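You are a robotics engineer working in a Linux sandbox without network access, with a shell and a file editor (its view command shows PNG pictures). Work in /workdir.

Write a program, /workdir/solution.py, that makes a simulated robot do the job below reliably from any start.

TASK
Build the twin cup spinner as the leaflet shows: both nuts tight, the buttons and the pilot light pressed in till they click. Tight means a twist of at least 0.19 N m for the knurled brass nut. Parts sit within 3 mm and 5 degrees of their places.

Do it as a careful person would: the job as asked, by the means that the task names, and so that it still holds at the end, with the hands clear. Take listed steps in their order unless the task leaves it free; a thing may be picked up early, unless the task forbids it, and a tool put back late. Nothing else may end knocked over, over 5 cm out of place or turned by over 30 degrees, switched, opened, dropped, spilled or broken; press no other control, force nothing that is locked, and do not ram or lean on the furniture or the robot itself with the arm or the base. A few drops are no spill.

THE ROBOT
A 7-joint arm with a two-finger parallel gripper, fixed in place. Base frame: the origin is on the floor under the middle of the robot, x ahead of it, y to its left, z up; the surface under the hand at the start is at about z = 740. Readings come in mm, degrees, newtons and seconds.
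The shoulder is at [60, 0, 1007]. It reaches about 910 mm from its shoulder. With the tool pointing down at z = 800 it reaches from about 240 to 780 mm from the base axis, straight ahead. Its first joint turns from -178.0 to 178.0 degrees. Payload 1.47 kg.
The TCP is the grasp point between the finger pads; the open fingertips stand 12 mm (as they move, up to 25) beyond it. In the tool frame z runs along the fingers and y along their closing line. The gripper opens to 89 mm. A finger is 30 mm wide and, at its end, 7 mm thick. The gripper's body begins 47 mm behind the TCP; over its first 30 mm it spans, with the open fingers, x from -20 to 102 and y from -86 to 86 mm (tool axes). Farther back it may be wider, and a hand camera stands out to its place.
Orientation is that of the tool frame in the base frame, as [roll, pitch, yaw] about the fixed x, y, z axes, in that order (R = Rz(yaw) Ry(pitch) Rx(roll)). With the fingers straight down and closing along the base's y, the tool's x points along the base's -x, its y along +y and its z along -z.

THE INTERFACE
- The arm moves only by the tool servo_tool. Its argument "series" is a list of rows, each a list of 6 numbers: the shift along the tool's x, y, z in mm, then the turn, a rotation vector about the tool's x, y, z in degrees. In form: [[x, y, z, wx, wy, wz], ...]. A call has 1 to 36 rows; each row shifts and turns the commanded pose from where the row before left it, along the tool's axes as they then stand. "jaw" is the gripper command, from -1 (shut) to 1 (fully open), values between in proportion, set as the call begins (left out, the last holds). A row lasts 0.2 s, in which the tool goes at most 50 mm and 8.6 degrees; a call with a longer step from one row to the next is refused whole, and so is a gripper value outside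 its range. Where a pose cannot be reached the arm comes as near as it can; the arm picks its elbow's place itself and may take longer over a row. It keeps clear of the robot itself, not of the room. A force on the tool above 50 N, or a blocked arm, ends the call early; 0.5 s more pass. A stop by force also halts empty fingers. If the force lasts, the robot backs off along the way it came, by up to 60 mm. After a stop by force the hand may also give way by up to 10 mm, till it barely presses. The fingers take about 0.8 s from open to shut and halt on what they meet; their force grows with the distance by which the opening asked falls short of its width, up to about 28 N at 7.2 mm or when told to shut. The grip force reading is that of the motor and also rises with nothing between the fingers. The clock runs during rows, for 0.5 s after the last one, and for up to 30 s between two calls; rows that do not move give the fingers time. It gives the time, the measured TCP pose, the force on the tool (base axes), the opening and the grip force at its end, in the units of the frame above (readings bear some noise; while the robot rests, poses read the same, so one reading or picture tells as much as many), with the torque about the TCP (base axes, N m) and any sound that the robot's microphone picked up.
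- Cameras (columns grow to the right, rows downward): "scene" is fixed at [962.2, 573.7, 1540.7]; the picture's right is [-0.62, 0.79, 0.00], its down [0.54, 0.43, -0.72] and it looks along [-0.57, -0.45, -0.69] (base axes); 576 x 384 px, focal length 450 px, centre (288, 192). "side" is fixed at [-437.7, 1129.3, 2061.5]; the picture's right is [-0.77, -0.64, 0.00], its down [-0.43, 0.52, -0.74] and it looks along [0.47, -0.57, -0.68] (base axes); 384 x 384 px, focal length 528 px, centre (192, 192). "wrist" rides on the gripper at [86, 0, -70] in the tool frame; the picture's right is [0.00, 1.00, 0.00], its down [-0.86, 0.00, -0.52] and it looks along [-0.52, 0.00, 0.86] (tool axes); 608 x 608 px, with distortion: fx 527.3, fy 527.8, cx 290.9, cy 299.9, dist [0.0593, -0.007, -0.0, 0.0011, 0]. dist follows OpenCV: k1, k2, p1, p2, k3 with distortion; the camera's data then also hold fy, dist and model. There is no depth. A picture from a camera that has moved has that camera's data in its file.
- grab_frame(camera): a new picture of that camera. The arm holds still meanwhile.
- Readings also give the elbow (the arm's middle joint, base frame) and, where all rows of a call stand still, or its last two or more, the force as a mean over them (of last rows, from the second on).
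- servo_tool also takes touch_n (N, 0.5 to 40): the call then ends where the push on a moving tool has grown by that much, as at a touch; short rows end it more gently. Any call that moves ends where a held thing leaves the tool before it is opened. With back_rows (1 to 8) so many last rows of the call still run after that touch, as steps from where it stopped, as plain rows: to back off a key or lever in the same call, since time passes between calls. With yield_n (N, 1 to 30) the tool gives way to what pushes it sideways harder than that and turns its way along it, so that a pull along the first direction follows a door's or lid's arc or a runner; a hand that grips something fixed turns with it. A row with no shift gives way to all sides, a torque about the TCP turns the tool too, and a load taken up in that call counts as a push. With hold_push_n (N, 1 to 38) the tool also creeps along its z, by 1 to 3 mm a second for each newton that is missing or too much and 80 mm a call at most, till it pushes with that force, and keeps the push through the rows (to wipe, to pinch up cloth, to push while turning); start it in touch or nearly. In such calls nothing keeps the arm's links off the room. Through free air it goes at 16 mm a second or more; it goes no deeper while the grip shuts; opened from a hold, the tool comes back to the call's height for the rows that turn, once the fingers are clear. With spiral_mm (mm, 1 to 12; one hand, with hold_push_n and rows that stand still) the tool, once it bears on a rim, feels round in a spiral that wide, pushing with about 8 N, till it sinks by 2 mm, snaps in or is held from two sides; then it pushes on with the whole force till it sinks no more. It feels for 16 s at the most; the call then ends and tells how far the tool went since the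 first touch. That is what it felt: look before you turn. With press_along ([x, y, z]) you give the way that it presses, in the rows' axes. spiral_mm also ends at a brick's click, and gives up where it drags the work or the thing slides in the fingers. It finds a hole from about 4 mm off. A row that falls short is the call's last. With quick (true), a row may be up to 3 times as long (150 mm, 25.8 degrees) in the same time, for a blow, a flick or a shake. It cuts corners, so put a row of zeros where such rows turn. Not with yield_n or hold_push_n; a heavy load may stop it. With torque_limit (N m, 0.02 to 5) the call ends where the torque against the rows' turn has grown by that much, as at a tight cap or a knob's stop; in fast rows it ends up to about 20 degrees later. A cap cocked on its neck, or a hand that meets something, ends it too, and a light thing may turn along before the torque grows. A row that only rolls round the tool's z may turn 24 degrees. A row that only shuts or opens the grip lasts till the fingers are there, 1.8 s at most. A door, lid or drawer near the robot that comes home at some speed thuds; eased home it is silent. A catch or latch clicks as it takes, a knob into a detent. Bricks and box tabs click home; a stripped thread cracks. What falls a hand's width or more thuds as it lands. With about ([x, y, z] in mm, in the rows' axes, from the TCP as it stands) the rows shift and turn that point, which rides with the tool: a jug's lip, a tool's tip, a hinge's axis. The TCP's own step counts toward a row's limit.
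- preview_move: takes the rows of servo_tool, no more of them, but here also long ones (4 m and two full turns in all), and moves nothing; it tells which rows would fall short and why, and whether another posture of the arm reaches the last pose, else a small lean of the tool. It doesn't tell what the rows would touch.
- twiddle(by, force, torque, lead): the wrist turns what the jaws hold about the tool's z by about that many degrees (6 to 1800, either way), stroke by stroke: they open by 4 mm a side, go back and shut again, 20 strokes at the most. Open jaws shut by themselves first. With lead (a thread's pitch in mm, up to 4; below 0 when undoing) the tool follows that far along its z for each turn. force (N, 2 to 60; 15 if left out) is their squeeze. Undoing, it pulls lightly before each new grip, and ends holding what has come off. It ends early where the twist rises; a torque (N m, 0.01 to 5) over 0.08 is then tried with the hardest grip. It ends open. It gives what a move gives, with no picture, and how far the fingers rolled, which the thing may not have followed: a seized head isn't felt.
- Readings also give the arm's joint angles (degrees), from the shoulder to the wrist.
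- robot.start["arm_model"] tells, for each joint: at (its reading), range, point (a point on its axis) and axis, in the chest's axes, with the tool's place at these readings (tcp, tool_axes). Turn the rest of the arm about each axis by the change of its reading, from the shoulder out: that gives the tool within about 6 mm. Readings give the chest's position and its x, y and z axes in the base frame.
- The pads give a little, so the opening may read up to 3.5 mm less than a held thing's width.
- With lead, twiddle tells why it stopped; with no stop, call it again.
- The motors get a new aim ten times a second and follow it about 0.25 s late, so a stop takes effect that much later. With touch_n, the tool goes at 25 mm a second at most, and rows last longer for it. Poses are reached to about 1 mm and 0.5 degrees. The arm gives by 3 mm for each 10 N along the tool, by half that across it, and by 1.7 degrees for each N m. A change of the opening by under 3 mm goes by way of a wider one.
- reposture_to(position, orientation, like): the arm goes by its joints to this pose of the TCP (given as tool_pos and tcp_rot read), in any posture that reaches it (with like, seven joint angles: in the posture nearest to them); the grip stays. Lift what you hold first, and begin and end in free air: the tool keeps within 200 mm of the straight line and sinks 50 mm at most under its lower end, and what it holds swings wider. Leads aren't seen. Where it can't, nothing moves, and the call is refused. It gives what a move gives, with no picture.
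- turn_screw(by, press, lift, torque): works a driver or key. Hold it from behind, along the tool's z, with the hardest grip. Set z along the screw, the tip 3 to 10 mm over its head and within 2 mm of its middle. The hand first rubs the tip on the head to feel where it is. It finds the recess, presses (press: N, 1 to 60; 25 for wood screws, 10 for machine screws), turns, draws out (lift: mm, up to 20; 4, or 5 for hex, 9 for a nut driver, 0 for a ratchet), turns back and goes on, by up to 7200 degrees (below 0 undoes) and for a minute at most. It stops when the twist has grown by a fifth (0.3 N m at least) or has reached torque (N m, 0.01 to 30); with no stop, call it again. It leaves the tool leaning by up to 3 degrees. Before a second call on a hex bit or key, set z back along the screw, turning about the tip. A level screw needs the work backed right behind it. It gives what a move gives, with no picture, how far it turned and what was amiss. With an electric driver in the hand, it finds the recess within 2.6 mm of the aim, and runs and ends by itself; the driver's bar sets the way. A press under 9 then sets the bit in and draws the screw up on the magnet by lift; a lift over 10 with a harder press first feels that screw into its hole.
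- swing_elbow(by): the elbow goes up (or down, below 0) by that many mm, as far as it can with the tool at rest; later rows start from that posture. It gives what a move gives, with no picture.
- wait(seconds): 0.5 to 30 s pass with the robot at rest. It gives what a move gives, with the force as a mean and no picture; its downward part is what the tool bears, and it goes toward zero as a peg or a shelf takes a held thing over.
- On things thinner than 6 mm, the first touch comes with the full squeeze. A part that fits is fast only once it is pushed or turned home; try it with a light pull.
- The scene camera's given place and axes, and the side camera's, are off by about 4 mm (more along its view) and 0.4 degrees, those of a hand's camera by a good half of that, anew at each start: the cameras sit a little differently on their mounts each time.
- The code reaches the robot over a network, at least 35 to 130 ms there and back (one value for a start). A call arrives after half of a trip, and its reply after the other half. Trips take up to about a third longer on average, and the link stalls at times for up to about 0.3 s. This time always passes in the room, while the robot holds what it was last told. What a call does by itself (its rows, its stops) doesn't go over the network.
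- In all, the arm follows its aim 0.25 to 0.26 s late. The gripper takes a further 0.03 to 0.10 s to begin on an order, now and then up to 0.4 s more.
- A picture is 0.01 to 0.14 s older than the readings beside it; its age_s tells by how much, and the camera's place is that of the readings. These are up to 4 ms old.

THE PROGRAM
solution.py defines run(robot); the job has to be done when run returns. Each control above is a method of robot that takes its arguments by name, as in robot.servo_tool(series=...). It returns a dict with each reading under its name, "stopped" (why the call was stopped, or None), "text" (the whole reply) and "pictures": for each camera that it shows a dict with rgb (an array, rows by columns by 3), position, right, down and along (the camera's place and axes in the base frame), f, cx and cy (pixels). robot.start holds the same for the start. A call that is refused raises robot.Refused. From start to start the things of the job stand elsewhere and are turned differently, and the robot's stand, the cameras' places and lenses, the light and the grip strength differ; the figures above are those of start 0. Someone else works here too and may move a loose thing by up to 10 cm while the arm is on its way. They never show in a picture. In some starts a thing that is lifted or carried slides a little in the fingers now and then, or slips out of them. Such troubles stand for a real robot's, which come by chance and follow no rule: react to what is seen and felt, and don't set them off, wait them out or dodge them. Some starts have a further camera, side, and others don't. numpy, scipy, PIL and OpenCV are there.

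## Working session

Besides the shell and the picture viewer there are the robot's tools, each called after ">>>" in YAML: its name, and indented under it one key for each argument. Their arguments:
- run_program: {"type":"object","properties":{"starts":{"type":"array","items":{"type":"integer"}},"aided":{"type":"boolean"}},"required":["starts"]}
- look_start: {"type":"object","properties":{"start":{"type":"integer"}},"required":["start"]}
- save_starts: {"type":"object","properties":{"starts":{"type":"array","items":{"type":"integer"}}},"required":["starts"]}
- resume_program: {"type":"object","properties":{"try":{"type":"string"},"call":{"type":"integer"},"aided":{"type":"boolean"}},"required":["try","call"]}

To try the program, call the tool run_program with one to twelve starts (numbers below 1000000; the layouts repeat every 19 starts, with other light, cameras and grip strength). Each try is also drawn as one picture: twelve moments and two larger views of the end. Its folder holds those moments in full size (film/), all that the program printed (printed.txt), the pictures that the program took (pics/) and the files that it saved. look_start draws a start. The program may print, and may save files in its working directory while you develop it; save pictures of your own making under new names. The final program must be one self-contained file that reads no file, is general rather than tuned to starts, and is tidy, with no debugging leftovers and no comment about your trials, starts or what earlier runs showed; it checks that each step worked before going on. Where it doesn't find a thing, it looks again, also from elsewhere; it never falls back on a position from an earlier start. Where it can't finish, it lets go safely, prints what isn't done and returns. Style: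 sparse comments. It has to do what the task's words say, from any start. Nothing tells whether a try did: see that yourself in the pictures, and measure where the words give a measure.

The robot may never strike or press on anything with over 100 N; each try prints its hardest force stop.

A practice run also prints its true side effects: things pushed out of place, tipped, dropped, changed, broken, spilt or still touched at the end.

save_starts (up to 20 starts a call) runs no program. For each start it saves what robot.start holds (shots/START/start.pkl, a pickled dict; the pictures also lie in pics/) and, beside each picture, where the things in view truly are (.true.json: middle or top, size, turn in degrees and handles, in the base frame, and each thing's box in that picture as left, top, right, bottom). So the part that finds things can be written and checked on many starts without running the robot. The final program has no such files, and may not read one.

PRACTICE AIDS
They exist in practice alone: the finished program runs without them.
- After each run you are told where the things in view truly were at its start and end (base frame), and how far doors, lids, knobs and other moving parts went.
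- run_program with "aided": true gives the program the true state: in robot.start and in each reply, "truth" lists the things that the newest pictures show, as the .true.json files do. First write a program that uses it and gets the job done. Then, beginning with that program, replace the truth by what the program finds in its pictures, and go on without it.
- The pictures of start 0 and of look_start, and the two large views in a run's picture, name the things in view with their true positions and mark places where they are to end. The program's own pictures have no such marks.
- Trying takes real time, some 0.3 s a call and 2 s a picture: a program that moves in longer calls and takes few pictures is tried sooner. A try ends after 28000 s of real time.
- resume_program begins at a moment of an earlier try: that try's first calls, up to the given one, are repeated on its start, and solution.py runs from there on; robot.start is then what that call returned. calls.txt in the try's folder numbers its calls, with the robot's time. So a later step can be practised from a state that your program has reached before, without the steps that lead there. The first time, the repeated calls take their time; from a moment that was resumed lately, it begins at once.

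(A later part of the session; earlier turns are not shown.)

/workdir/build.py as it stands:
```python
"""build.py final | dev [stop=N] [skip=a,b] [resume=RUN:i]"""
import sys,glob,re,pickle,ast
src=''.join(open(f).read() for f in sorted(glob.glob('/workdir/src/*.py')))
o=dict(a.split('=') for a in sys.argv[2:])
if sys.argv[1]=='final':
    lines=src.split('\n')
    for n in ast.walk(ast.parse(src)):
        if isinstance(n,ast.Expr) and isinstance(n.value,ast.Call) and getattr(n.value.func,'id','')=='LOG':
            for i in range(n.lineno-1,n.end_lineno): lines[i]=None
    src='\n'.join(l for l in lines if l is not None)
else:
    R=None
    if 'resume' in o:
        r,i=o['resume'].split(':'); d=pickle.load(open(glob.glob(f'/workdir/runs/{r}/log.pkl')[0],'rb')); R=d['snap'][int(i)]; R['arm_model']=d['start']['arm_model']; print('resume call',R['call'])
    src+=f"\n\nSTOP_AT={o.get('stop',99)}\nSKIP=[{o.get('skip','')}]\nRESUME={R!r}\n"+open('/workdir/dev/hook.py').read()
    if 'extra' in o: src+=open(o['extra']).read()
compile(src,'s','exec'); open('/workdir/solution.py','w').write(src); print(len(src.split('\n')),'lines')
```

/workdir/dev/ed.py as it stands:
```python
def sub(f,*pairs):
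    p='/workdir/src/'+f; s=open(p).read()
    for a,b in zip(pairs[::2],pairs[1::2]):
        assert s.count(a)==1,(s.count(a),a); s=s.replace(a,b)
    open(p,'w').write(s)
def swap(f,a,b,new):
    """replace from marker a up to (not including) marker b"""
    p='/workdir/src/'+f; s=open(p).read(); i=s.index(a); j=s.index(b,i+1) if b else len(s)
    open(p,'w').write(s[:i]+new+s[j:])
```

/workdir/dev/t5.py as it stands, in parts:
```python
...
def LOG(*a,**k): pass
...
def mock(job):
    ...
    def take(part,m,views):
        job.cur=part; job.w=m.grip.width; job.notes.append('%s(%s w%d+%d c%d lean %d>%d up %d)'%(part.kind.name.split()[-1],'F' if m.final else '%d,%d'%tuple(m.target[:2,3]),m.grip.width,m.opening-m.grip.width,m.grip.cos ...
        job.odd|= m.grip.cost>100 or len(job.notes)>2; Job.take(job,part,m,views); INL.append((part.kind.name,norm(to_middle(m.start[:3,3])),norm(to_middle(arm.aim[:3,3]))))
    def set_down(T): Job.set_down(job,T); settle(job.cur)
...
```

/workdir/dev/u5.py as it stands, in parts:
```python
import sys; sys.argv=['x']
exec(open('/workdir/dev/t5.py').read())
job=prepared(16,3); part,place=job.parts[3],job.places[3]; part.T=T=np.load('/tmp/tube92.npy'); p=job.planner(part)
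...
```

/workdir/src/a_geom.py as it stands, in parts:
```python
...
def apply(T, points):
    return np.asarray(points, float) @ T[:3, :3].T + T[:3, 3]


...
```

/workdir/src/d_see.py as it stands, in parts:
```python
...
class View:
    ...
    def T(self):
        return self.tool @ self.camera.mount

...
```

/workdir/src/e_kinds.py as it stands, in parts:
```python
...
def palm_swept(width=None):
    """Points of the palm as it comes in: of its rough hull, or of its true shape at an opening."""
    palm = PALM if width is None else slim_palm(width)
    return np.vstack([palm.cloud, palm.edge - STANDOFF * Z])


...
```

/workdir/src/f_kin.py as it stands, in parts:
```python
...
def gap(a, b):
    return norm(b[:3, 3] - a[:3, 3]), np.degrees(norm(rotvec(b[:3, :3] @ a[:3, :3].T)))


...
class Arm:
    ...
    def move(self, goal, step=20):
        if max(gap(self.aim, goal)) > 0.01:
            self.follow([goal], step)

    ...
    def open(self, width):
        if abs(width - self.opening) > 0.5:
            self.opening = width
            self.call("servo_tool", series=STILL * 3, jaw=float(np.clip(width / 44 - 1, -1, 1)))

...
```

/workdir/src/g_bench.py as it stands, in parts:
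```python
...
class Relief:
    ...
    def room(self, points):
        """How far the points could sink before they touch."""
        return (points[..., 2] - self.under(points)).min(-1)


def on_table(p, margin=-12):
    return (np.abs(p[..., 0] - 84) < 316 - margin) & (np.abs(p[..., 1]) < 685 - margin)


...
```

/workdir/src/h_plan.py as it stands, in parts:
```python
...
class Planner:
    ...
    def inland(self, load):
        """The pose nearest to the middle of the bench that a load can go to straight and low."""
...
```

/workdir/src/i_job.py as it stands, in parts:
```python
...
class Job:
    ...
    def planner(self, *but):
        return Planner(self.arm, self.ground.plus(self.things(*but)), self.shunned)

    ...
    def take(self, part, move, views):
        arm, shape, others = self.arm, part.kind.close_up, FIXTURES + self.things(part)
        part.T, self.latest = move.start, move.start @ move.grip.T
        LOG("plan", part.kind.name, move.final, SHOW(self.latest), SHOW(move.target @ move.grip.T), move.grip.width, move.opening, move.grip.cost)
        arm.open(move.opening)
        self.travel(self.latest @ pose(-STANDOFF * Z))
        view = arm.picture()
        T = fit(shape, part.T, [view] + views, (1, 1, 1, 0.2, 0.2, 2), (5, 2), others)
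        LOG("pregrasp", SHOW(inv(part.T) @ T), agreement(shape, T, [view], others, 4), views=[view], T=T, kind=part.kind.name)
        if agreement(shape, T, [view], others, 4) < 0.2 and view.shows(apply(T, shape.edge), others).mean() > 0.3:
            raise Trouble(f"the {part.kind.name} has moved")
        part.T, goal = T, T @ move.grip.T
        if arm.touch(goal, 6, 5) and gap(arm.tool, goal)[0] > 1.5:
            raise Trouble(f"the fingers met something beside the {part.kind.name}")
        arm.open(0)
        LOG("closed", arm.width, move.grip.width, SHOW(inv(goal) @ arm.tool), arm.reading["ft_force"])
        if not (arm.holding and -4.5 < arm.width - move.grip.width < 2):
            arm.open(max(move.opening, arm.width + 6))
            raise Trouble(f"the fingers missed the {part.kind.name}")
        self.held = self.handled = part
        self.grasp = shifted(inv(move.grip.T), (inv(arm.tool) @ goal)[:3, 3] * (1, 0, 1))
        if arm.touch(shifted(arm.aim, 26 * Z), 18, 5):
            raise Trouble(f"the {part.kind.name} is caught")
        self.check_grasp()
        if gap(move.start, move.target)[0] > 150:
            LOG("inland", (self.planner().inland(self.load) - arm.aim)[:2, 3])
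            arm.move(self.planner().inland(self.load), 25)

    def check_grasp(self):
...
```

```bash
cd /workdir && export OMP_NUM_THREADS=1 OPENBLAS_NUM_THREADS=1 && python3 - <<'E'
exec(open('dev/ed.py').read())
sub('i_job.py','''        self.check_grasp()
        if gap(move.start, move.target)[0] > 150:
            LOG("inland", (self.planner().inland(self.load) - arm.aim)[:2, 3])
            arm.move(self.planner().inland(self.load), 25)
''','''        if gap(move.start, move.target)[0] > 150 or not on_table(T[:3, 3], 70):
            arm.move(self.planner().inland(self.load), 25)
            LOG("inland", (arm.aim - goal)[:2, 3])
        self.check_grasp()
''')
s=open('dev/t5.py').read()
s=s.replace("job.odd|= m.grip.cost>100","cr=[job.planner(part).near.room(apply(P@m.grip.T,palm_swept()))<=4 for P in (m.start,m.target)]; job.notes[-1]+=' CRAMPED%d%d'%tuple(cr) if any(cr) else ''; job.odd|=any(cr)\n        job.odd|= m.grip.cost>100")
open('dev/t5.py','w').write(s)
E
(timeout 570 python3 dev/t5.py 0 1 2 3 4 5 6 7 8 9 > /tmp/d1 2>&1 & timeout 570 python3 dev/t5.py 10 11 12 13 14 15 16 17 18 > /tmp/d2 2>&1; wait); cat /tmp/d1 /tmp/d2 | cut -c1-300
```

```text
0
1
   motor [126 360  30] tilt 144: motor(5,345 w46+18 c20 lean 8>30 up 180) CRAMPED01 motor(-130,-340 w46+18 c10 lean 30>60 up 90) motor(F w46+18 c16 lean 30>30 up 0) 3s
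2
   motor [ 39 462  19] tilt 90: motor(-135,520 w52+18 c60 lean 27>30 up 90) motor(F w46+18 c5 lean 30>60 up 0) CRAMPED10 1s
3
   nut [152 314   0] tilt 89: nut(-10,290 w25+10 c15 lean 21>15 up 90) nut(-10,290 w25+18 c15 lean 15>60 up 15) nut(F w25+18 c0 lean 0>0 up 0) 10s
4
5
6
   motor [185 282  14] tilt 0: hood(-130,-285 w53+18 c0 lean 0>0 up 0) motor(F w20+18 c60 lean 30>30 up 0) CRAMPED10 2s
   motor [-146  459   11] tilt 90: motor(-60,235 w52+6 c65 lean 60>30 up 90) CRAMPED01 motor(F w46+18 c11 lean 30>60 up 0) CRAMPED01 1s
7
8
   pilot light [-224   -9   -4] tilt 90: light(-140,300 w17+18 c5 lean 15>15 up 90) light(-140,300 w17+18 c9 lean 60>15 up 15) light(F w17+18 c0 lean 0>0 up 0) 14s
10
   motor [188 299  14] tilt 0: hood(-130,535 w53+18 c0 lean 0>0 up 0) motor(30,255 w20+18 c60 lean 45>45 up 0) CRAMPED11 motor(F w46+18 c16 lean 15>15 up 0) 8s
   nut [ 93 430  -1] tilt 50: nut(-140,300 w25+18 c135 lean 26>60 up 0) nut(F w25+18 c0 lean 0>0 up 0) 4s
11
   motor [-106  452   14] tilt 180: motor(-130,-225 w20+18 c70 lean 45>45 up 90) motor(-130,-225 w20+18 c60 lean 30>60 up 0) CRAMPED10 motor(F w46+18 c16 lean 30>30 up 0) 2s
   nut [148 297   3] tilt 0: nut(-130,-225 w25+18 c10 lean 45>45 up 0) nut(F w25+18 c5 lean 15>15 up 0) WIND WIND 5s
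12
13
   hood [173 340  46] tilt 5: hood(20,320 w53+18 c120 lean 55>60 up 0) hood(F w53+18 c0 lean 0>0 up 0) 1s
14
   nut [-137   55    7] tilt 0: nut(F w25+10 c5 lean 15>15 up 0) CRAMPED10 WIND WIND 3s
15
16
   hood [-116  507   15] tilt 90: hood(-100,550 w3+18 c172 lean 15>15 up 90) hood(0,270 w3+18 c120 lean 60>30 up 180) hood(0,270 w53+18 c40 lean 45>45 up 90) hood(F w53+18 c5 lean 45>45 up 0) 3s
   nut [-221  140    0] tilt 90: nut(-10,290 w25+18 c130 lean 21>60 up 15) nut(F w25+18 c0 lean 0>0 up 0) 6s
17
   motor [161 328  20] tilt 18: motor(-130,-285 w20+18 c60 lean 27>45 up 0) motor(-145,300 w46+18 c0 lean 15>15 up 0) motor(F w46+18 c16 lean 15>15 up 0) 2s
   button [-185  468   -2] tilt 180: button(-140,300 w21+18 c9 lean 60>15 up 105) button(-140,300 w21+18 c130 lean 60>30 up 0) button(F w21+18 c0 lean 0>0 up 0) 14s
18
hood [72.95 51.57]; motor [93.18 37.97]; spacer tube [10.08 10.08]; nut [87.56 20.25]; pilot light [88.56 22.9 ]; button [63.72 22.31]; roller post [70.04 35.34]; roller [13.8  0. ]; drip pan [93.98 11.35]; foam arm [75.17 74.02]; 206
```

```bash
cd /workdir && python3 build.py dev && rm -rf dev/src_bak_027 && cp -r src dev/src_bak_027
```

```text
2125 lines
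```

>>> run_program:
  starts: [89,92,96,78,82,105,106,109,84,112]

```text
start 89: the program ran to its end; ended at 1853 s after 993 calls; force stops 0; side effects: none; picture: runs/027_start89/film.png
truly, at the start (base frame, mm): motor hood middle [299.0, 780.0, 798.0], turned -74.0 degrees; gear motor middle [68.0, 710.0, 766.0], turned 55.0 degrees; spacer tube middle [92.0, 629.0, 799.0], turned -45.0 degrees; roller post middle [290.0, 318.0, 775.0], turned -45.0 degrees; roller middle [516.0, 240.0, 766.0], turned -123.0 degrees; roller middle [559.0, 198.0, 766.0], turned -123.0 degrees; drip pan middle [409.0, 202.0, 760.0], turned 139.0 degrees; orange foam arm middle [686.0, 283.0, 782.0], turned 135.0 degrees; gear motor middle [180.0, 545.0, 778.0], turned 73.0 degrees; spacer tube middle [134.0, 587.0, 799.0], turned -45.0 degrees; roller post middle [339.0, 269.0, 775.0], turned -45.0 degrees; roller middle [601.0, 156.0, 766.0], turned -123.0 degrees; roller middle [643.0, 113.0, 766.0], turned -123.0 degrees; drip pan middle [576.0, 59.0, 760.0], turned -90.0 degrees; orange foam arm middle [629.0, 226.0, 782.0], turned 135.0 degrees; knurled brass nut middle [-40.0, 593.0, 747.0], turned -65.0 degrees
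truly, at the end (base frame, mm): motor hood middle [330.0, 506.0, 807.0], turned -45.0 degrees; gear motor middle [312.0, 463.0, 814.0], turned -45.0 degrees; spacer tube middle [270.0, 446.0, 805.0], turned -92.0 degrees; roller post middle [455.0, 439.0, 781.0], turned -45.0 degrees; roller middle [464.0, 447.0, 799.0], turned 177.0 degrees; roller middle [447.0, 431.0, 799.0], turned 52.0 degrees; drip pan middle [508.0, 386.0, 766.0], turned 135.0 degrees; orange foam arm middle [399.0, 376.0, 815.0], turned 135.0 degrees; gear motor middle [372.0, 522.0, 814.0], turned -45.0 degrees; spacer tube middle [390.0, 564.0, 805.0], turned -64.0 degrees; roller post middle [396.0, 379.0, 781.0], turned -45.0 degrees; roller middle [404.0, 388.0, 799.0], turned 46.0 degrees; roller middle [389.0, 371.0, 799.0], turned -137.0 degrees; drip pan middle [448.0, 328.0, 766.0], turned 135.0 degrees; orange foam arm middle [459.0, 435.0, 815.0], turned 134.0 degrees; knurled brass nut middle [270.0, 446.0, 863.0], turned -148.0 degrees
Trying again: the hood met something on its way
solution.py:1977: UserWarning: Gimbal lock detected. Setting third angle to zero since it is not possible to uniquely determine all angles.
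  views = self.inspect(part)
The spinner is built.

start 92: the program ran to its end; ended at 2103 s after 1100 calls; force stops 0; side effects: none; picture: runs/027_start92/film.png
truly, at the start (base frame, mm): motor hood middle [374.0, 506.0, 766.0], turned 86.0 degrees; gear motor middle [539.0, 245.0, 778.0], turned -34.0 degrees; spacer tube middle [410.0, 380.0, 799.0], turned -90.0 degrees; roller post middle [330.0, 20.0, 775.0], turned -90.0 degrees; roller middle [435.0, -195.0, 766.0], turned -170.0 degrees; roller middle [435.0, -255.0, 766.0], turned -170.0 degrees; drip pan middle [319.0, -168.0, 760.0], turned 44.0 degrees; orange foam arm middle [585.0, -285.0, 782.0], turned 90.0 degrees; gear motor middle [664.0, 349.0, 766.0], turned 53.0 degrees; spacer tube middle [410.0, 320.0, 799.0], turned -90.0 degrees; roller post middle [330.0, -50.0, 775.0], turned -90.0 degrees; roller middle [435.0, -315.0, 766.0], turned -170.0 degrees; roller middle [435.0, -375.0, 766.0], turned -170.0 degrees; drip pan middle [345.0, -442.0, 756.0], turned 81.0 degrees; orange foam arm middle [505.0, -285.0, 782.0], turned 90.0 degrees; knurled brass nut middle [269.0, 140.0, 752.0], turned -93.0 degrees
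truly, at the end (base frame, mm): motor hood middle [490.0, 125.0, 807.0], turned -90.0 degrees; gear motor middle [532.0, 107.0, 814.0], turned -90.0 degrees; spacer tube middle [406.0, 124.0, 805.0], turned -135.0 degrees; roller post middle [533.0, -12.0, 781.0], turned -90.0 degrees; roller middle [544.0, -12.0, 799.0], turned 170.0 degrees; roller middle [521.0, -13.0, 799.0], turned 18.0 degrees; drip pan middle [532.0, -86.0, 766.0], turned -90.0 degrees; orange foam arm middle [449.0, -16.0, 815.0], turned 90.0 degrees; gear motor middle [448.0, 106.0, 814.0], turned -90.0 degrees; spacer tube middle [574.0, 124.0, 805.0], turned -120.0 degrees; roller post middle [449.0, -12.0, 781.0], turned -90.0 degrees; roller middle [460.0, -11.0, 799.0], turned 90.0 degrees; roller middle [437.0, -12.0, 799.0], turned 179.0 degrees; drip pan middle [448.0, -86.0, 766.0], turned 90.0 degrees; orange foam arm middle [533.0, -16.0, 815.0], turned 90.0 degrees; knurled brass nut middle [406.0, 124.0, 863.0], turned -10.0 degrees
Trying again: the fingers missed the motor
Trying again: stopped in row 1: the held thing left the tool; the commanded pose is now the measured one
The spinner is built.

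start 96: the program ran to its end; ended at 2095 s after 1137 calls; force stops 0; side effects: none; picture: runs/027_start96/film.png
truly, at the start (base frame, mm): motor hood middle [500.0, 168.0, 801.0], turned -90.0 degrees; gear motor middle [614.0, 311.0, 778.0], turned -70.0 degrees; spacer tube middle [410.0, 330.0, 799.0], turned -90.0 degrees; roller post middle [330.0, -30.0, 775.0], turned -90.0 degrees; roller middle [435.0, -245.0, 766.0], turned -168.0 degrees; roller middle [435.0, -305.0, 766.0], turned -168.0 degrees; drip pan middle [286.0, -227.0, 759.0], turned -89.0 degrees; orange foam arm middle [585.0, -335.0, 782.0], turned 90.0 degrees; gear motor middle [337.0, 421.0, 766.0], turned 162.0 degrees; spacer tube middle [410.0, 270.0, 799.0], turned -90.0 degrees; roller post middle [330.0, -100.0, 775.0], turned -90.0 degrees; roller middle [435.0, -365.0, 766.0], turned -168.0 degrees; roller middle [435.0, -425.0, 766.0], turned -168.0 degrees; drip pan middle [376.0, -502.0, 755.0], turned -19.0 degrees; orange foam arm middle [505.0, -335.0, 782.0], turned 90.0 degrees; knurled brass nut middle [276.0, 281.0, 753.0], turned 86.0 degrees
truly, at the end (base frame, mm): motor hood middle [491.0, 75.0, 807.0], turned -90.0 degrees; gear motor middle [532.0, 57.0, 814.0], turned -90.0 degrees; spacer tube middle [406.0, 74.0, 805.0], turned -139.0 degrees; roller post middle [532.0, -62.0, 781.0], turned -90.0 degrees; roller middle [544.0, -62.0, 799.0], turned 177.0 degrees; roller middle [521.0, -61.0, 799.0], turned 180.0 degrees; drip pan middle [532.0, -135.0, 766.0], turned -90.0 degrees; orange foam arm middle [448.0, -67.0, 815.0], turned 90.0 degrees; gear motor middle [448.0, 56.0, 814.0], turned -90.0 degrees; spacer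 tube middle [574.0, 74.0, 805.0], turned -112.0 degrees; roller post middle [448.0, -62.0, 781.0], turned -90.0 degrees; roller middle [460.0, -63.0, 799.0], turned 1.0 degrees; roller middle [437.0, -63.0, 799.0], turned 18.0 degrees; drip pan middle [449.0, -136.0, 766.0], turned -90.0 degrees; orange foam arm middle [532.0, -66.0, 815.0], turned 91.0 degrees; knurled brass nut middle [406.0, 74.0, 863.0], turned 121.0 degrees
Trying again: stopped in row 8: the held thing left the tool; the commanded pose is now the measured one
Trying again: the held thing left the tool; the commanded pose is now the measured one
Trying again: the roller post is not in the fingers as it was
The spinner is built.

start 78: the program ran to its end; ended at 2071 s after 1067 calls; force stops 0; side effects: none; picture: runs/027_start78/film.png
truly, at the start (base frame, mm): motor hood middle [305.0, 472.0, 801.0], turned -45.0 degrees; gear motor middle [298.0, 629.0, 778.0], turned -45.0 degrees; spacer tube middle [127.0, 523.0, 799.0], turned -45.0 degrees; roller post middle [325.0, 212.0, 775.0], turned -45.0 degrees; roller middle [552.0, 134.0, 766.0], turned -122.0 degrees; roller middle [594.0, 92.0, 766.0], turned -122.0 degrees; drip pan middle [565.0, -67.0, 760.0], turned -60.0 degrees; orange foam arm middle [721.0, 177.0, 782.0], turned 135.0 degrees; gear motor middle [154.0, 665.0, 771.0], turned -142.0 degrees; spacer tube middle [170.0, 481.0, 799.0], turned -45.0 degrees; roller post middle [375.0, 163.0, 775.0], turned -45.0 degrees; roller middle [636.0, 49.0, 766.0], turned -122.0 degrees; roller middle [679.0, 7.0, 766.0], turned -122.0 degrees; drip pan middle [672.0, -101.0, 754.0], turned -134.0 degrees; orange foam arm middle [665.0, 120.0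, 782.0], turned 135.0 degrees; knurled brass nut middle [77.0, 528.0, 759.0], turned 89.0 degrees
truly, at the end (base frame, mm): motor hood middle [365.0, 400.0, 807.0], turned -45.0 degrees; gear motor middle [408.0, 416.0, 814.0], turned -45.0 degrees; spacer tube middle [305.0, 339.0, 805.0], turned -93.0 degrees; roller post middle [491.0, 333.0, 781.0], turned -45.0 degrees; roller middle [499.0, 341.0, 799.0], turned 45.0 degrees; roller middle [484.0, 324.0, 799.0], turned 49.0 degrees; drip pan middle [543.0, 280.0, 766.0], turned -45.0 degrees; orange foam arm middle [435.0, 270.0, 815.0], turned 135.0 degrees; gear motor middle [348.0, 357.0, 814.0], turned -45.0 degrees; spacer tube middle [425.0, 458.0, 805.0], turned -75.0 degrees; roller post middle [432.0, 273.0, 781.0], turned -45.0 degrees; roller middle [440.0, 281.0, 799.0], turned -158.0 degrees; roller middle [424.0, 265.0, 799.0], turned -137.0 degrees; drip pan middle [485.0, 221.0, 766.0], turned 135.0 degrees; orange foam arm middle [494.0, 330.0, 815.0], turned 134.0 degrees; knurled brass nut middle [306.0, 339.0, 863.0], turned 50.0 degrees
Trying again: the nut is not in the fingers as it was
The spinner is built.

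start 82: the program ran to its end; ended at 2035 s after 1099 calls; force stops 0; side effects: none; picture: runs/027_start82/film.png
truly, at the start (base frame, mm): motor hood middle [270.0, 578.0, 801.0], turned -45.0 degrees; gear motor middle [349.0, 747.0, 766.0], turned 28.0 degrees; spacer tube middle [92.0, 629.0, 799.0], turned -45.0 degrees; roller post middle [290.0, 318.0, 775.0], turned -45.0 degrees; roller middle [516.0, 240.0, 766.0], turned -126.0 degrees; roller middle [559.0, 198.0, 766.0], turned -126.0 degrees; drip pan middle [375.0, 197.0, 760.0], turned -11.0 degrees; orange foam arm middle [686.0, 283.0, 782.0], turned 135.0 degrees; gear motor middle [-10.0, 639.0, 763.0], turned -136.0 degrees; spacer tube middle [134.0, 587.0, 799.0], turned -45.0 degrees; roller post middle [339.0, 269.0, 775.0], turned -45.0 degrees; roller middle [601.0, 156.0, 766.0], turned -126.0 degrees; roller middle [643.0, 113.0, 766.0], turned -126.0 degrees; drip pan middle [588.0, -18.0, 758.0], turned -17.0 degrees; orange foam arm middle [629.0, 226.0, 782.0], turned 135.0 degrees; knurled brass nut middle [167.0, 371.0, 750.0], turned 116.0 degrees
truly, at the end (base frame, mm): motor hood middle [330.0, 506.0, 807.0], turned -45.0 degrees; gear motor middle [372.0, 522.0, 814.0], turned -45.0 degrees; spacer tube middle [269.0, 446.0, 805.0], turned -92.0 degrees; roller post middle [455.0, 439.0, 781.0], turned -45.0 degrees; roller middle [463.0, 447.0, 799.0], turned -151.0 degrees; roller middle [447.0, 431.0, 799.0], turned -136.0 degrees; drip pan middle [509.0, 386.0, 766.0], turned -45.0 degrees; orange foam arm middle [399.0, 376.0, 815.0], turned 135.0 degrees; gear motor middle [313.0, 463.0, 814.0], turned -44.0 degrees; spacer tube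 middle [389.0, 565.0, 805.0], turned -73.0 degrees; roller post middle [396.0, 379.0, 781.0], turned -45.0 degrees; roller middle [405.0, 387.0, 799.0], turned 46.0 degrees; roller middle [388.0, 372.0, 799.0], turned 70.0 degrees; drip pan middle [449.0, 327.0, 766.0], turned -45.0 degrees; orange foam arm middle [458.0, 436.0, 815.0], turned 135.0 degrees; knurled brass nut middle [270.0, 445.0, 863.0], turned -55.0 degrees
Trying again: the motor has moved
The spinner is built.

start 105: the program ran to its end; ended at 1999 s after 1081 calls; force stops 0; side effects: none; picture: runs/027_start105/film.png
truly, at the start (base frame, mm): motor hood middle [341.0, 578.0, 801.0], turned -45.0 degrees; gear motor middle [410.0, 762.0, 766.0], turned 15.0 degrees; spacer tube middle [163.0, 629.0, 799.0], turned -45.0 degrees; roller post middle [361.0, 318.0, 775.0], turned -45.0 degrees; roller middle [587.0, 240.0, 766.0], turned -121.0 degrees; roller middle [629.0, 198.0, 766.0], turned -121.0 degrees; drip pan middle [528.0, 132.0, 760.0], turned 152.0 degrees; orange foam arm middle [757.0, 283.0, 782.0], turned 135.0 degrees; gear motor middle [196.0, 722.0, 778.0], turned 136.0 degrees; spacer tube middle [205.0, 587.0, 799.0], turned -45.0 degrees; roller post middle [410.0, 269.0, 775.0], turned -45.0 degrees; roller middle [672.0, 156.0, 766.0], turned -121.0 degrees; roller middle [714.0, 113.0, 766.0], turned -121.0 degrees; drip pan middle [669.0, 81.0, 760.0], turned 131.0 degrees; orange foam arm middle [700.0, 226.0, 782.0], turned 135.0 degrees; knurled brass nut middle [130.0, 703.0, 747.0], turned -29.0 degrees
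truly, at the end (base frame, mm): motor hood middle [400.0, 506.0, 807.0], turned -45.0 degrees; gear motor middle [443.0, 522.0, 814.0], turned -45.0 degrees; spacer tube middle [340.0, 446.0, 805.0], turned -73.0 degrees; roller post middle [527.0, 438.0, 781.0], turned -45.0 degrees; roller middle [535.0, 446.0, 799.0], turned 46.0 degrees; roller middle [519.0, 430.0, 799.0], turned 51.0 degrees; drip pan middle [579.0, 386.0, 766.0], turned 135.0 degrees; orange foam arm middle [470.0, 376.0, 815.0], turned 134.0 degrees; gear motor middle [383.0, 463.0, 814.0], turned -45.0 degrees; spacer tube middle [460.0, 565.0, 805.0], turned -48.0 degrees; roller post middle [467.0, 379.0, 781.0], turned -45.0 degrees; roller middle [475.0, 387.0, 799.0], turned 170.0 degrees; roller middle [459.0, 371.0, 799.0], turned -138.0 degrees; drip pan middle [518.0, 327.0, 766.0], turned 135.0 degrees; orange foam arm middle [529.0, 436.0, 815.0], turned 134.0 degrees; knurled brass nut middle [341.0, 446.0, 863.0], turned -97.0 degrees
Trying again: stopped in row 5: the held thing left the tool; the commanded pose is now the measured one
Trying again: the motor is not in the fingers as it was
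The spinner is built.

start 106: the program ran to its end; ended at 2077 s after 1107 calls; force stops 0; side effects: none; picture: runs/027_start106/film.png
truly, at the start (base frame, mm): motor hood middle [270.0, 649.0, 801.0], turned -45.0 degrees; gear motor middle [180.0, 826.0, 778.0], turned 57.0 degrees; spacer tube middle [92.0, 700.0, 799.0], turned -45.0 degrees; roller post middle [290.0, 389.0, 775.0], turned -45.0 degrees; roller middle [516.0, 311.0, 766.0], turned -122.0 degrees; roller middle [559.0, 269.0, 766.0], turned -122.0 degrees; drip pan middle [665.0, 92.0, 755.0], turned -32.0 degrees; orange foam arm middle [686.0, 354.0, 782.0], turned 135.0 degrees; gear motor middle [23.0, 732.0, 766.0], turned 6.0 degrees; spacer tube middle [134.0, 658.0, 799.0], turned -45.0 degrees; roller post middle [339.0, 339.0, 775.0], turned -45.0 degrees; roller middle [601.0, 226.0, 766.0], turned -122.0 degrees; roller middle [643.0, 184.0, 766.0], turned -122.0 degrees; drip pan middle [567.0, 79.0, 760.0], turned -41.0 degrees; orange foam arm middle [629.0, 297.0, 782.0], turned 135.0 degrees; knurled brass nut middle [315.0, 805.0, 749.0], turned -19.0 degrees
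truly, at the end (base frame, mm): motor hood middle [330.0, 577.0, 807.0], turned -45.0 degrees; gear motor middle [372.0, 593.0, 814.0], turned -45.0 degrees; spacer tube middle [271.0, 516.0, 805.0], turned -88.0 degrees; roller post middle [456.0, 509.0, 781.0], turned 135.0 degrees; roller middle [464.0, 517.0, 799.0], turned -161.0 degrees; roller middle [448.0, 500.0, 799.0], turned -135.0 degrees; drip pan middle [449.0, 398.0, 766.0], turned 135.0 degrees; orange foam arm middle [400.0, 447.0, 815.0], turned 136.0 degrees; gear motor middle [313.0, 534.0, 814.0], turned -45.0 degrees; spacer tube middle [389.0, 636.0, 805.0], turned -75.0 degrees; roller post middle [397.0, 450.0, 781.0], turned -45.0 degrees; roller middle [404.0, 459.0, 799.0], turned -140.0 degrees; roller middle [388.0, 442.0, 799.0], turned -135.0 degrees; drip pan middle [508.0, 457.0, 766.0], turned 135.0 degrees; orange foam arm middle [459.0, 506.0, 815.0], turned 135.0 degrees; knurled brass nut middle [389.0, 635.0, 863.0], turned 58.0 degrees
solution.py:1977: UserWarning: Gimbal lock detected. Setting third angle to zero since it is not possible to uniquely determine all angles.
  views = self.inspect(part)
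The spinner is built.

start 109: the program ran to its end; ended at 1857 s after 1018 calls; force stops 0; side effects: none; picture: runs/027_start109/film.png
truly, at the start (base frame, mm): motor hood middle [373.0, 631.0, 801.0], turned 137.0 degrees; gear motor middle [292.0, 818.0, 778.0], turned 63.0 degrees; spacer tube middle [198.0, 665.0, 799.0], turned -45.0 degrees; roller post middle [396.0, 354.0, 775.0], turned -45.0 degrees; roller middle [622.0, 276.0, 766.0], turned -119.0 degrees; roller middle [665.0, 233.0, 766.0], turned -119.0 degrees; drip pan middle [561.0, 202.0, 760.0], turned 39.0 degrees; orange foam arm middle [792.0, 318.0, 782.0], turned 135.0 degrees; gear motor middle [147.0, 760.0, 766.0], turned 119.0 degrees; spacer tube middle [240.0, 622.0, 799.0], turned -45.0 degrees; roller post middle [445.0, 304.0, 775.0], turned -45.0 degrees; roller middle [707.0, 191.0, 766.0], turned -119.0 degrees; roller middle [750.0, 148.0, 766.0], turned -119.0 degrees; drip pan middle [618.0, 106.0, 760.0], turned -156.0 degrees; orange foam arm middle [735.0, 262.0, 782.0], turned 135.0 degrees; knurled brass nut middle [203.0, 582.0, 759.0], turned -33.0 degrees
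truly, at the end (base frame, mm): motor hood middle [436.0, 541.0, 807.0], turned -45.0 degrees; gear motor middle [478.0, 557.0, 814.0], turned -45.0 degrees; spacer tube middle [376.0, 481.0, 805.0], turned -73.0 degrees; roller post middle [562.0, 474.0, 781.0], turned -45.0 degrees; roller middle [570.0, 481.0, 799.0], turned -137.0 degrees; roller middle [554.0, 465.0, 799.0], turned -135.0 degrees; drip pan middle [614.0, 422.0, 766.0], turned -45.0 degrees; orange foam arm middle [505.0, 411.0, 815.0], turned 136.0 degrees; gear motor middle [419.0, 498.0, 814.0], turned -45.0 degrees; spacer tube middle [496.0, 600.0, 805.0], turned -58.0 degrees; roller post middle [502.0, 414.0, 781.0], turned -45.0 degrees; roller middle [510.0, 422.0, 799.0], turned -140.0 degrees; roller middle [494.0, 406.0, 799.0], turned -136.0 degrees; drip pan middle [555.0, 362.0, 766.0], turned 135.0 degrees; orange foam arm middle [565.0, 471.0, 815.0], turned 135.0 degrees; knurled brass nut middle [376.0, 481.0, 863.0], turned -54.0 degrees
The spinner is built.

start 84: the program ran to its end; ended at 1994 s after 1015 calls; force stops 0; side effects: none; picture: runs/027_start84/film.png
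truly, at the start (base frame, mm): motor hood middle [463.0, 331.0, 801.0], turned 83.0 degrees; gear motor middle [533.0, 452.0, 778.0], turned 23.0 degrees; spacer tube middle [410.0, 480.0, 799.0], turned -90.0 degrees; roller post middle [330.0, 120.0, 775.0], turned -90.0 degrees; roller middle [435.0, -95.0, 766.0], turned -162.0 degrees; roller middle [435.0, -155.0, 766.0], turned -162.0 degrees; drip pan middle [372.0, -345.0, 755.0], turned 156.0 degrees; orange foam arm middle [585.0, -185.0, 782.0], turned 90.0 degrees; gear motor middle [408.0, 560.0, 766.0], turned -141.0 degrees; spacer tube middle [410.0, 420.0, 799.0], turned -90.0 degrees; roller post middle [330.0, 50.0, 775.0], turned -90.0 degrees; roller middle [435.0, -215.0, 766.0], turned -162.0 degrees; roller middle [435.0, -275.0, 766.0], turned -162.0 degrees; drip pan middle [487.0, -350.0, 754.0], turned -168.0 degrees; orange foam arm middle [505.0, -185.0, 782.0], turned 90.0 degrees; knurled brass nut middle [450.0, 480.0, 759.0], turned 79.0 degrees
truly, at the end (base frame, mm): motor hood middle [490.0, 225.0, 807.0], turned -90.0 degrees; gear motor middle [532.0, 206.0, 814.0], turned -90.0 degrees; spacer tube middle [406.0, 225.0, 805.0], turned -138.0 degrees; roller post middle [532.0, 88.0, 781.0], turned 90.0 degrees; roller middle [544.0, 88.0, 799.0], turned 0.0 degrees; roller middle [521.0, 89.0, 799.0], turned 3.0 degrees; drip pan middle [449.0, 14.0, 766.0], turned -90.0 degrees; orange foam arm middle [448.0, 84.0, 815.0], turned 89.0 degrees; gear motor middle [448.0, 206.0, 814.0], turned -90.0 degrees; spacer tube middle [574.0, 224.0, 805.0], turned -119.0 degrees; roller post middle [448.0, 88.0, 781.0], turned -90.0 degrees; roller middle [460.0, 89.0, 799.0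], turned 23.0 degrees; roller middle [437.0, 88.0, 799.0], turned 179.0 degrees; drip pan middle [532.0, 14.0, 766.0], turned -90.0 degrees; orange foam arm middle [532.0, 84.0, 815.0], turned 90.0 degrees; knurled brass nut middle [574.0, 224.0, 863.0], turned 39.0 degrees
Trying again: the button met something on its way
The spinner is built.

start 112: the program ran to its end; ended at 2492 s after 1304 calls; force stops 0; side effects: none; picture: runs/027_start112/film.png
truly, at the start (base frame, mm): motor hood middle [270.0, 578.0, 801.0], turned -45.0 degrees; gear motor middle [300.0, 763.0, 772.0], turned 152.0 degrees; spacer tube middle [92.0, 629.0, 799.0], turned -45.0 degrees; roller post middle [290.0, 318.0, 775.0], turned -45.0 degrees; roller middle [516.0, 240.0, 766.0], turned -121.0 degrees; roller middle [559.0, 198.0, 766.0], turned -121.0 degrees; drip pan middle [383.0, 208.0, 760.0], turned -95.0 degrees; orange foam arm middle [686.0, 283.0, 782.0], turned 135.0 degrees; gear motor middle [151.0, 760.0, 778.0], turned 120.0 degrees; spacer tube middle [134.0, 587.0, 799.0], turned -45.0 degrees; roller post middle [339.0, 269.0, 775.0], turned -45.0 degrees; roller middle [601.0, 156.0, 766.0], turned -121.0 degrees; roller middle [643.0, 113.0, 766.0], turned -121.0 degrees; drip pan middle [601.0, 24.0, 760.0], turned 88.0 degrees; orange foam arm middle [629.0, 226.0, 782.0], turned 135.0 degrees; knurled brass nut middle [24.0, 507.0, 753.0], turned -49.0 degrees
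truly, at the end (base frame, mm): motor hood middle [329.0, 506.0, 807.0], turned -45.0 degrees; gear motor middle [313.0, 463.0, 814.0], turned -44.0 degrees; spacer tube middle [270.0, 446.0, 805.0], turned -93.0 degrees; roller post middle [456.0, 439.0, 781.0], turned -45.0 degrees; roller middle [464.0, 447.0, 799.0], turned -166.0 degrees; roller middle [448.0, 430.0, 799.0], turned -136.0 degrees; drip pan middle [509.0, 386.0, 766.0], turned 135.0 degrees; orange foam arm middle [399.0, 376.0, 815.0], turned 134.0 degrees; gear motor middle [372.0, 522.0, 814.0], turned -45.0 degrees; spacer tube middle [389.0, 564.0, 805.0], turned -59.0 degrees; roller post middle [396.0, 379.0, 781.0], turned -45.0 degrees; roller middle [405.0, 387.0, 799.0], turned 46.0 degrees; roller middle [388.0, 371.0, 799.0], turned 71.0 degrees; drip pan middle [449.0, 327.0, 766.0], turned -45.0 degrees; orange foam arm middle [459.0, 436.0, 815.0], turned 135.0 degrees; knurled brass nut middle [389.0, 564.0, 863.0], turned 155.0 degrees
Trying again: the button has moved
solution.py:1977: UserWarning: Gimbal lock detected. Setting third angle to zero since it is not possible to uniquely determine all angles.
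  views = self.inspect(part)
The spinner is built.
```

```bash
cd /workdir && ls && ls src && wc -l src/*.py && cat build.py
```

```text
build.py
dev
layout.py
pics
runs
shots
solution.py
src
start0
a_geom.py
b_shape.py
c_parts.py
d_see.py
e_kinds.py
f_kin.py
g_bench.py
h_plan.py
i_job.py
    89 src/a_geom.py
   156 src/b_shape.py
    84 src/c_parts.py
   243 src/d_see.py
   174 src/e_kinds.py
   258 src/f_kin.py
   258 src/g_bench.py
   255 src/h_plan.py
   544 src/i_job.py
  2061 total
"""build.py final | dev [stop=N] [skip=a,b] [resume=RUN:i]"""
import sys,glob,re,pickle,ast
src=''.join(open(f).read() for f in sorted(glob.glob('/workdir/src/*.py')))
o=dict(a.split('=') for a in sys.argv[2:])
if sys.argv[1]=='final':
    lines=src.split('\n')
    for n in ast.walk(ast.parse(src)):
        if isinstance(n,ast.Expr) and isinstance(n.value,ast.Call) and getattr(n.value.func,'id','')=='LOG':
            for i in range(n.lineno-1,n.end_lineno): lines[i]=None
    src='\n'.join(l for l in lines if l is not None)
else:
    R=None
    if 'resume' in o:
        r,i=o['resume'].split(':'); d=pickle.load(open(glob.glob(f'/workdir/runs/{r}/log.pkl')[0],'rb')); R=d['snap'][int(i)]; R['arm_model']=d['start']['arm_model']; print('resume call',R['call'])
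    src+=f"\n\nSTOP_AT={o.get('stop',99)}\nSKIP=[{o.get('skip','')}]\nRESUME={R!r}\n"+open('/workdir/dev/hook.py').read()
    if 'extra' in o: src+=open(o['extra']).read()
compile(src,'s','exec'); open('/workdir/solution.py','w').write(src); print(len(src.split('\n')),'lines')
```

```bash
cd /workdir && ls runs | tail -15; cat dev/rep.py | head -50
```

```text
024_start97
024_start98
024_start99
025_start96
026_start9
027_start105
027_start106
027_start109
027_start112
027_start78
027_start82
027_start84
027_start89
027_start92
027_start96
import sys,re,glob,collections
worst=collections.defaultdict(lambda:[0,0,1])
for d in sorted(glob.glob(f'/workdir/runs/{sys.argv[1]}_*')):
    L=open(d+'/log.txt').read(); out=[]
    for l in L.split('\n'):
        m=re.search(r'\] (placed|audit) ([a-z ]+) \[.*?\] \[\s*([\d.]+)\s+([\d.]+)\s*\] ([\d.]+)',l)
        if m:
            w=worst[m[1]+' '+m[2]]; w[0]=max(w[0],float(m[3])); w[1]=max(w[1],float(m[4])); w[2]=min(w[2],float(m[5]))
            if m[2]=='nut': out.append('z'+l.split('[')[2].split(']')[0].split()[-1]+' |')
        if '] twiddle' in l: out.append('T%s/%s%s'%(re.search(r'rolled: (\d+)',l)[1],re.search(r'strokes: (\d+)',l)[1],'!' if 'asked' in l else '?'+l[-10:] if 'stopped' in l else ''))
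        if '] wind' in l and ('stopped' in l or 'wind 9' in l): out.append('W'+l.split()[2]+('!' if 'stopped' in l else ''))
        if '] board' in l:
            a,b=map(float,l.split(']')[-1].split()); out.append('b%.2f'%(a/b))
        if '] press' in l: out.append('P'+l.split()[2]+('s' if 'snap' in l else ''))
        if '] spiral' in l: out.append('spiral')
        if 'TROUBLE' in l: out.append('<%s>'%l.split('TROUBLE')[1][:25])
        if 'heard' in l and '!!' in l and 'snap' not in l: out.append(re.search(r'heard: ([^|]*)',l)[1].strip())
    print(d.split('/')[-1],L.strip().split('\n')[-1].split(']')[0],' '.join(out))
print({k:v for k,v in worst.items()})
```

```bash
cd /workdir && python3 dev/rep.py 027; python3 build.py final; cp solution.py dev/final_028.py; grep -nE 'LOG|SHOW|TEXT|_ST\b|open\(|pickle' solution.py; awk 'length>132' solution.py | wc -l
```

```text
027_start105 [1081|2538s < stopped in row 5: the he> b1.00 < the motor is not in the > b1.01 T1070/7 T1070/7 T21/2! b1.01 z-0.52 | T1060/7 T1060/7 T530/8! b1.01 z-0.14 | P16s P16s P16s b1.00
027_start106 [1107|2701s W9 W9 W10! W11! b1.00 z-0.15 | T1090/7 T1090/7 T21/2! b1.07 z-0.18 | P16s P16s P16s b1.03
027_start109 [1018|2511s W9 W9 W10! W11! b1.00 z-0.34 | T1090/7 T1041/8! b1.01 z-0.13 | P16s P16s P16s b1.00
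027_start112 [1304|3406s T1070/7 T1070/7 T890/6 W2! W9 W1! W6! W7! b1.04 z-0.15 | T1060/7 T1060/7 T715/9 W0! W1! b1.07 z-0.45 | P16s P16s < the button has moved > b1.01 P16s spiral b1.01 b1.05
027_start78 [1067|2737s thud < the nut is not in the fi> b1.00 T1090/7 T1080/7 T570/9! b1.00 z0.16 | T1050/7 T1050/7 T514/9 W0! W1! b1.03 z-0.13 | P16s P16s P16s b1.00
027_start82 [1099|2693s < the motor has moved > b1.03 spiral b1.01 T1070/7 T1070/7 T31/2! b1.00 z-0.31 | T1060/7 T1060/7 T92/3! b1.01 z-0.45 | P16s P16s P16s spiral b1.01 b1.00
027_start84 [1015|2711s T1090/7 T1090/7 T646/9! b1.03 z-0.35 | T1050/7 T1050/7 T545/7! b1.03 z-0.19 | P16s P16s < the button met something> b1.01 P16s b1.02
027_start89 [993|2384s < the hood met something o> b1.01 T1070/7 T1070/7 T37/2! b1.05 z0.01 | T1060/7 T1060/7 T62/2! b1.02 z-0.03 | P16s P16s P16s b1.02
027_start92 [1100|2718s < the fingers missed the m> b1.01 T1060/7 T1060/7 T517/8 W0! W1! b1.03 z-0.37 | T1060/7 T1060/7 T400/9 W0! W1! b1.00 z-0.19 | P16s P16s P16s < stopped in row 1: the he> b1.05 b1.00
027_start96 [1137|2642s < stopped in row 8: the he> b1.01 T1060/7 T1060/7 T164/4! b1.01 z-0.26 | < the held thing left the > b1.01 T920/6 T1100/7 T156/3! b1.01 z-0.06 | P16s P16s P16s < the roller post is not i> b1.03 b1.00
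{'placed motor': [0.81, 1.25, 0.58], 'placed spacer tube': [1.26, 0.63, 0.58], 'placed hood': [1.02, 0.46, 0.77], 'placed nut': [0.8, 0.61, 0.71], 'placed roller post': [1.54, 0.93, 0.7], 'placed roller': [1.39, 1.27, 0.51], 'placed drip pan': [1.38, 0.75, 0.47], 'placed foam arm': [1.17, 0.7, 0.41], 'audit roller post': [0.78, 0.9, 0.32], 'audit roller': [1.37, 1.23, 0.37], 'audit drip pan': [1.45, 1.72, 0.23], 'audit foam arm': [1.41, 0.93, 0.63]}
2036 lines
973:    def open(self, width):
1598:        self.arm.open(88)
1738:        arm.open(move.opening)
1747:        arm.open(0)
1749:            arm.open(max(move.opening, arm.width + 6))
1807:        arm.open(opening)
1832:        arm.open(0)
1846:        arm.open(opening)
1861:            arm.open(34)
1863:            arm.open(0)
1875:            arm.open(0)
1880:            arm.open(38)
1984:            arm.open(arm.width + 10)
0
```

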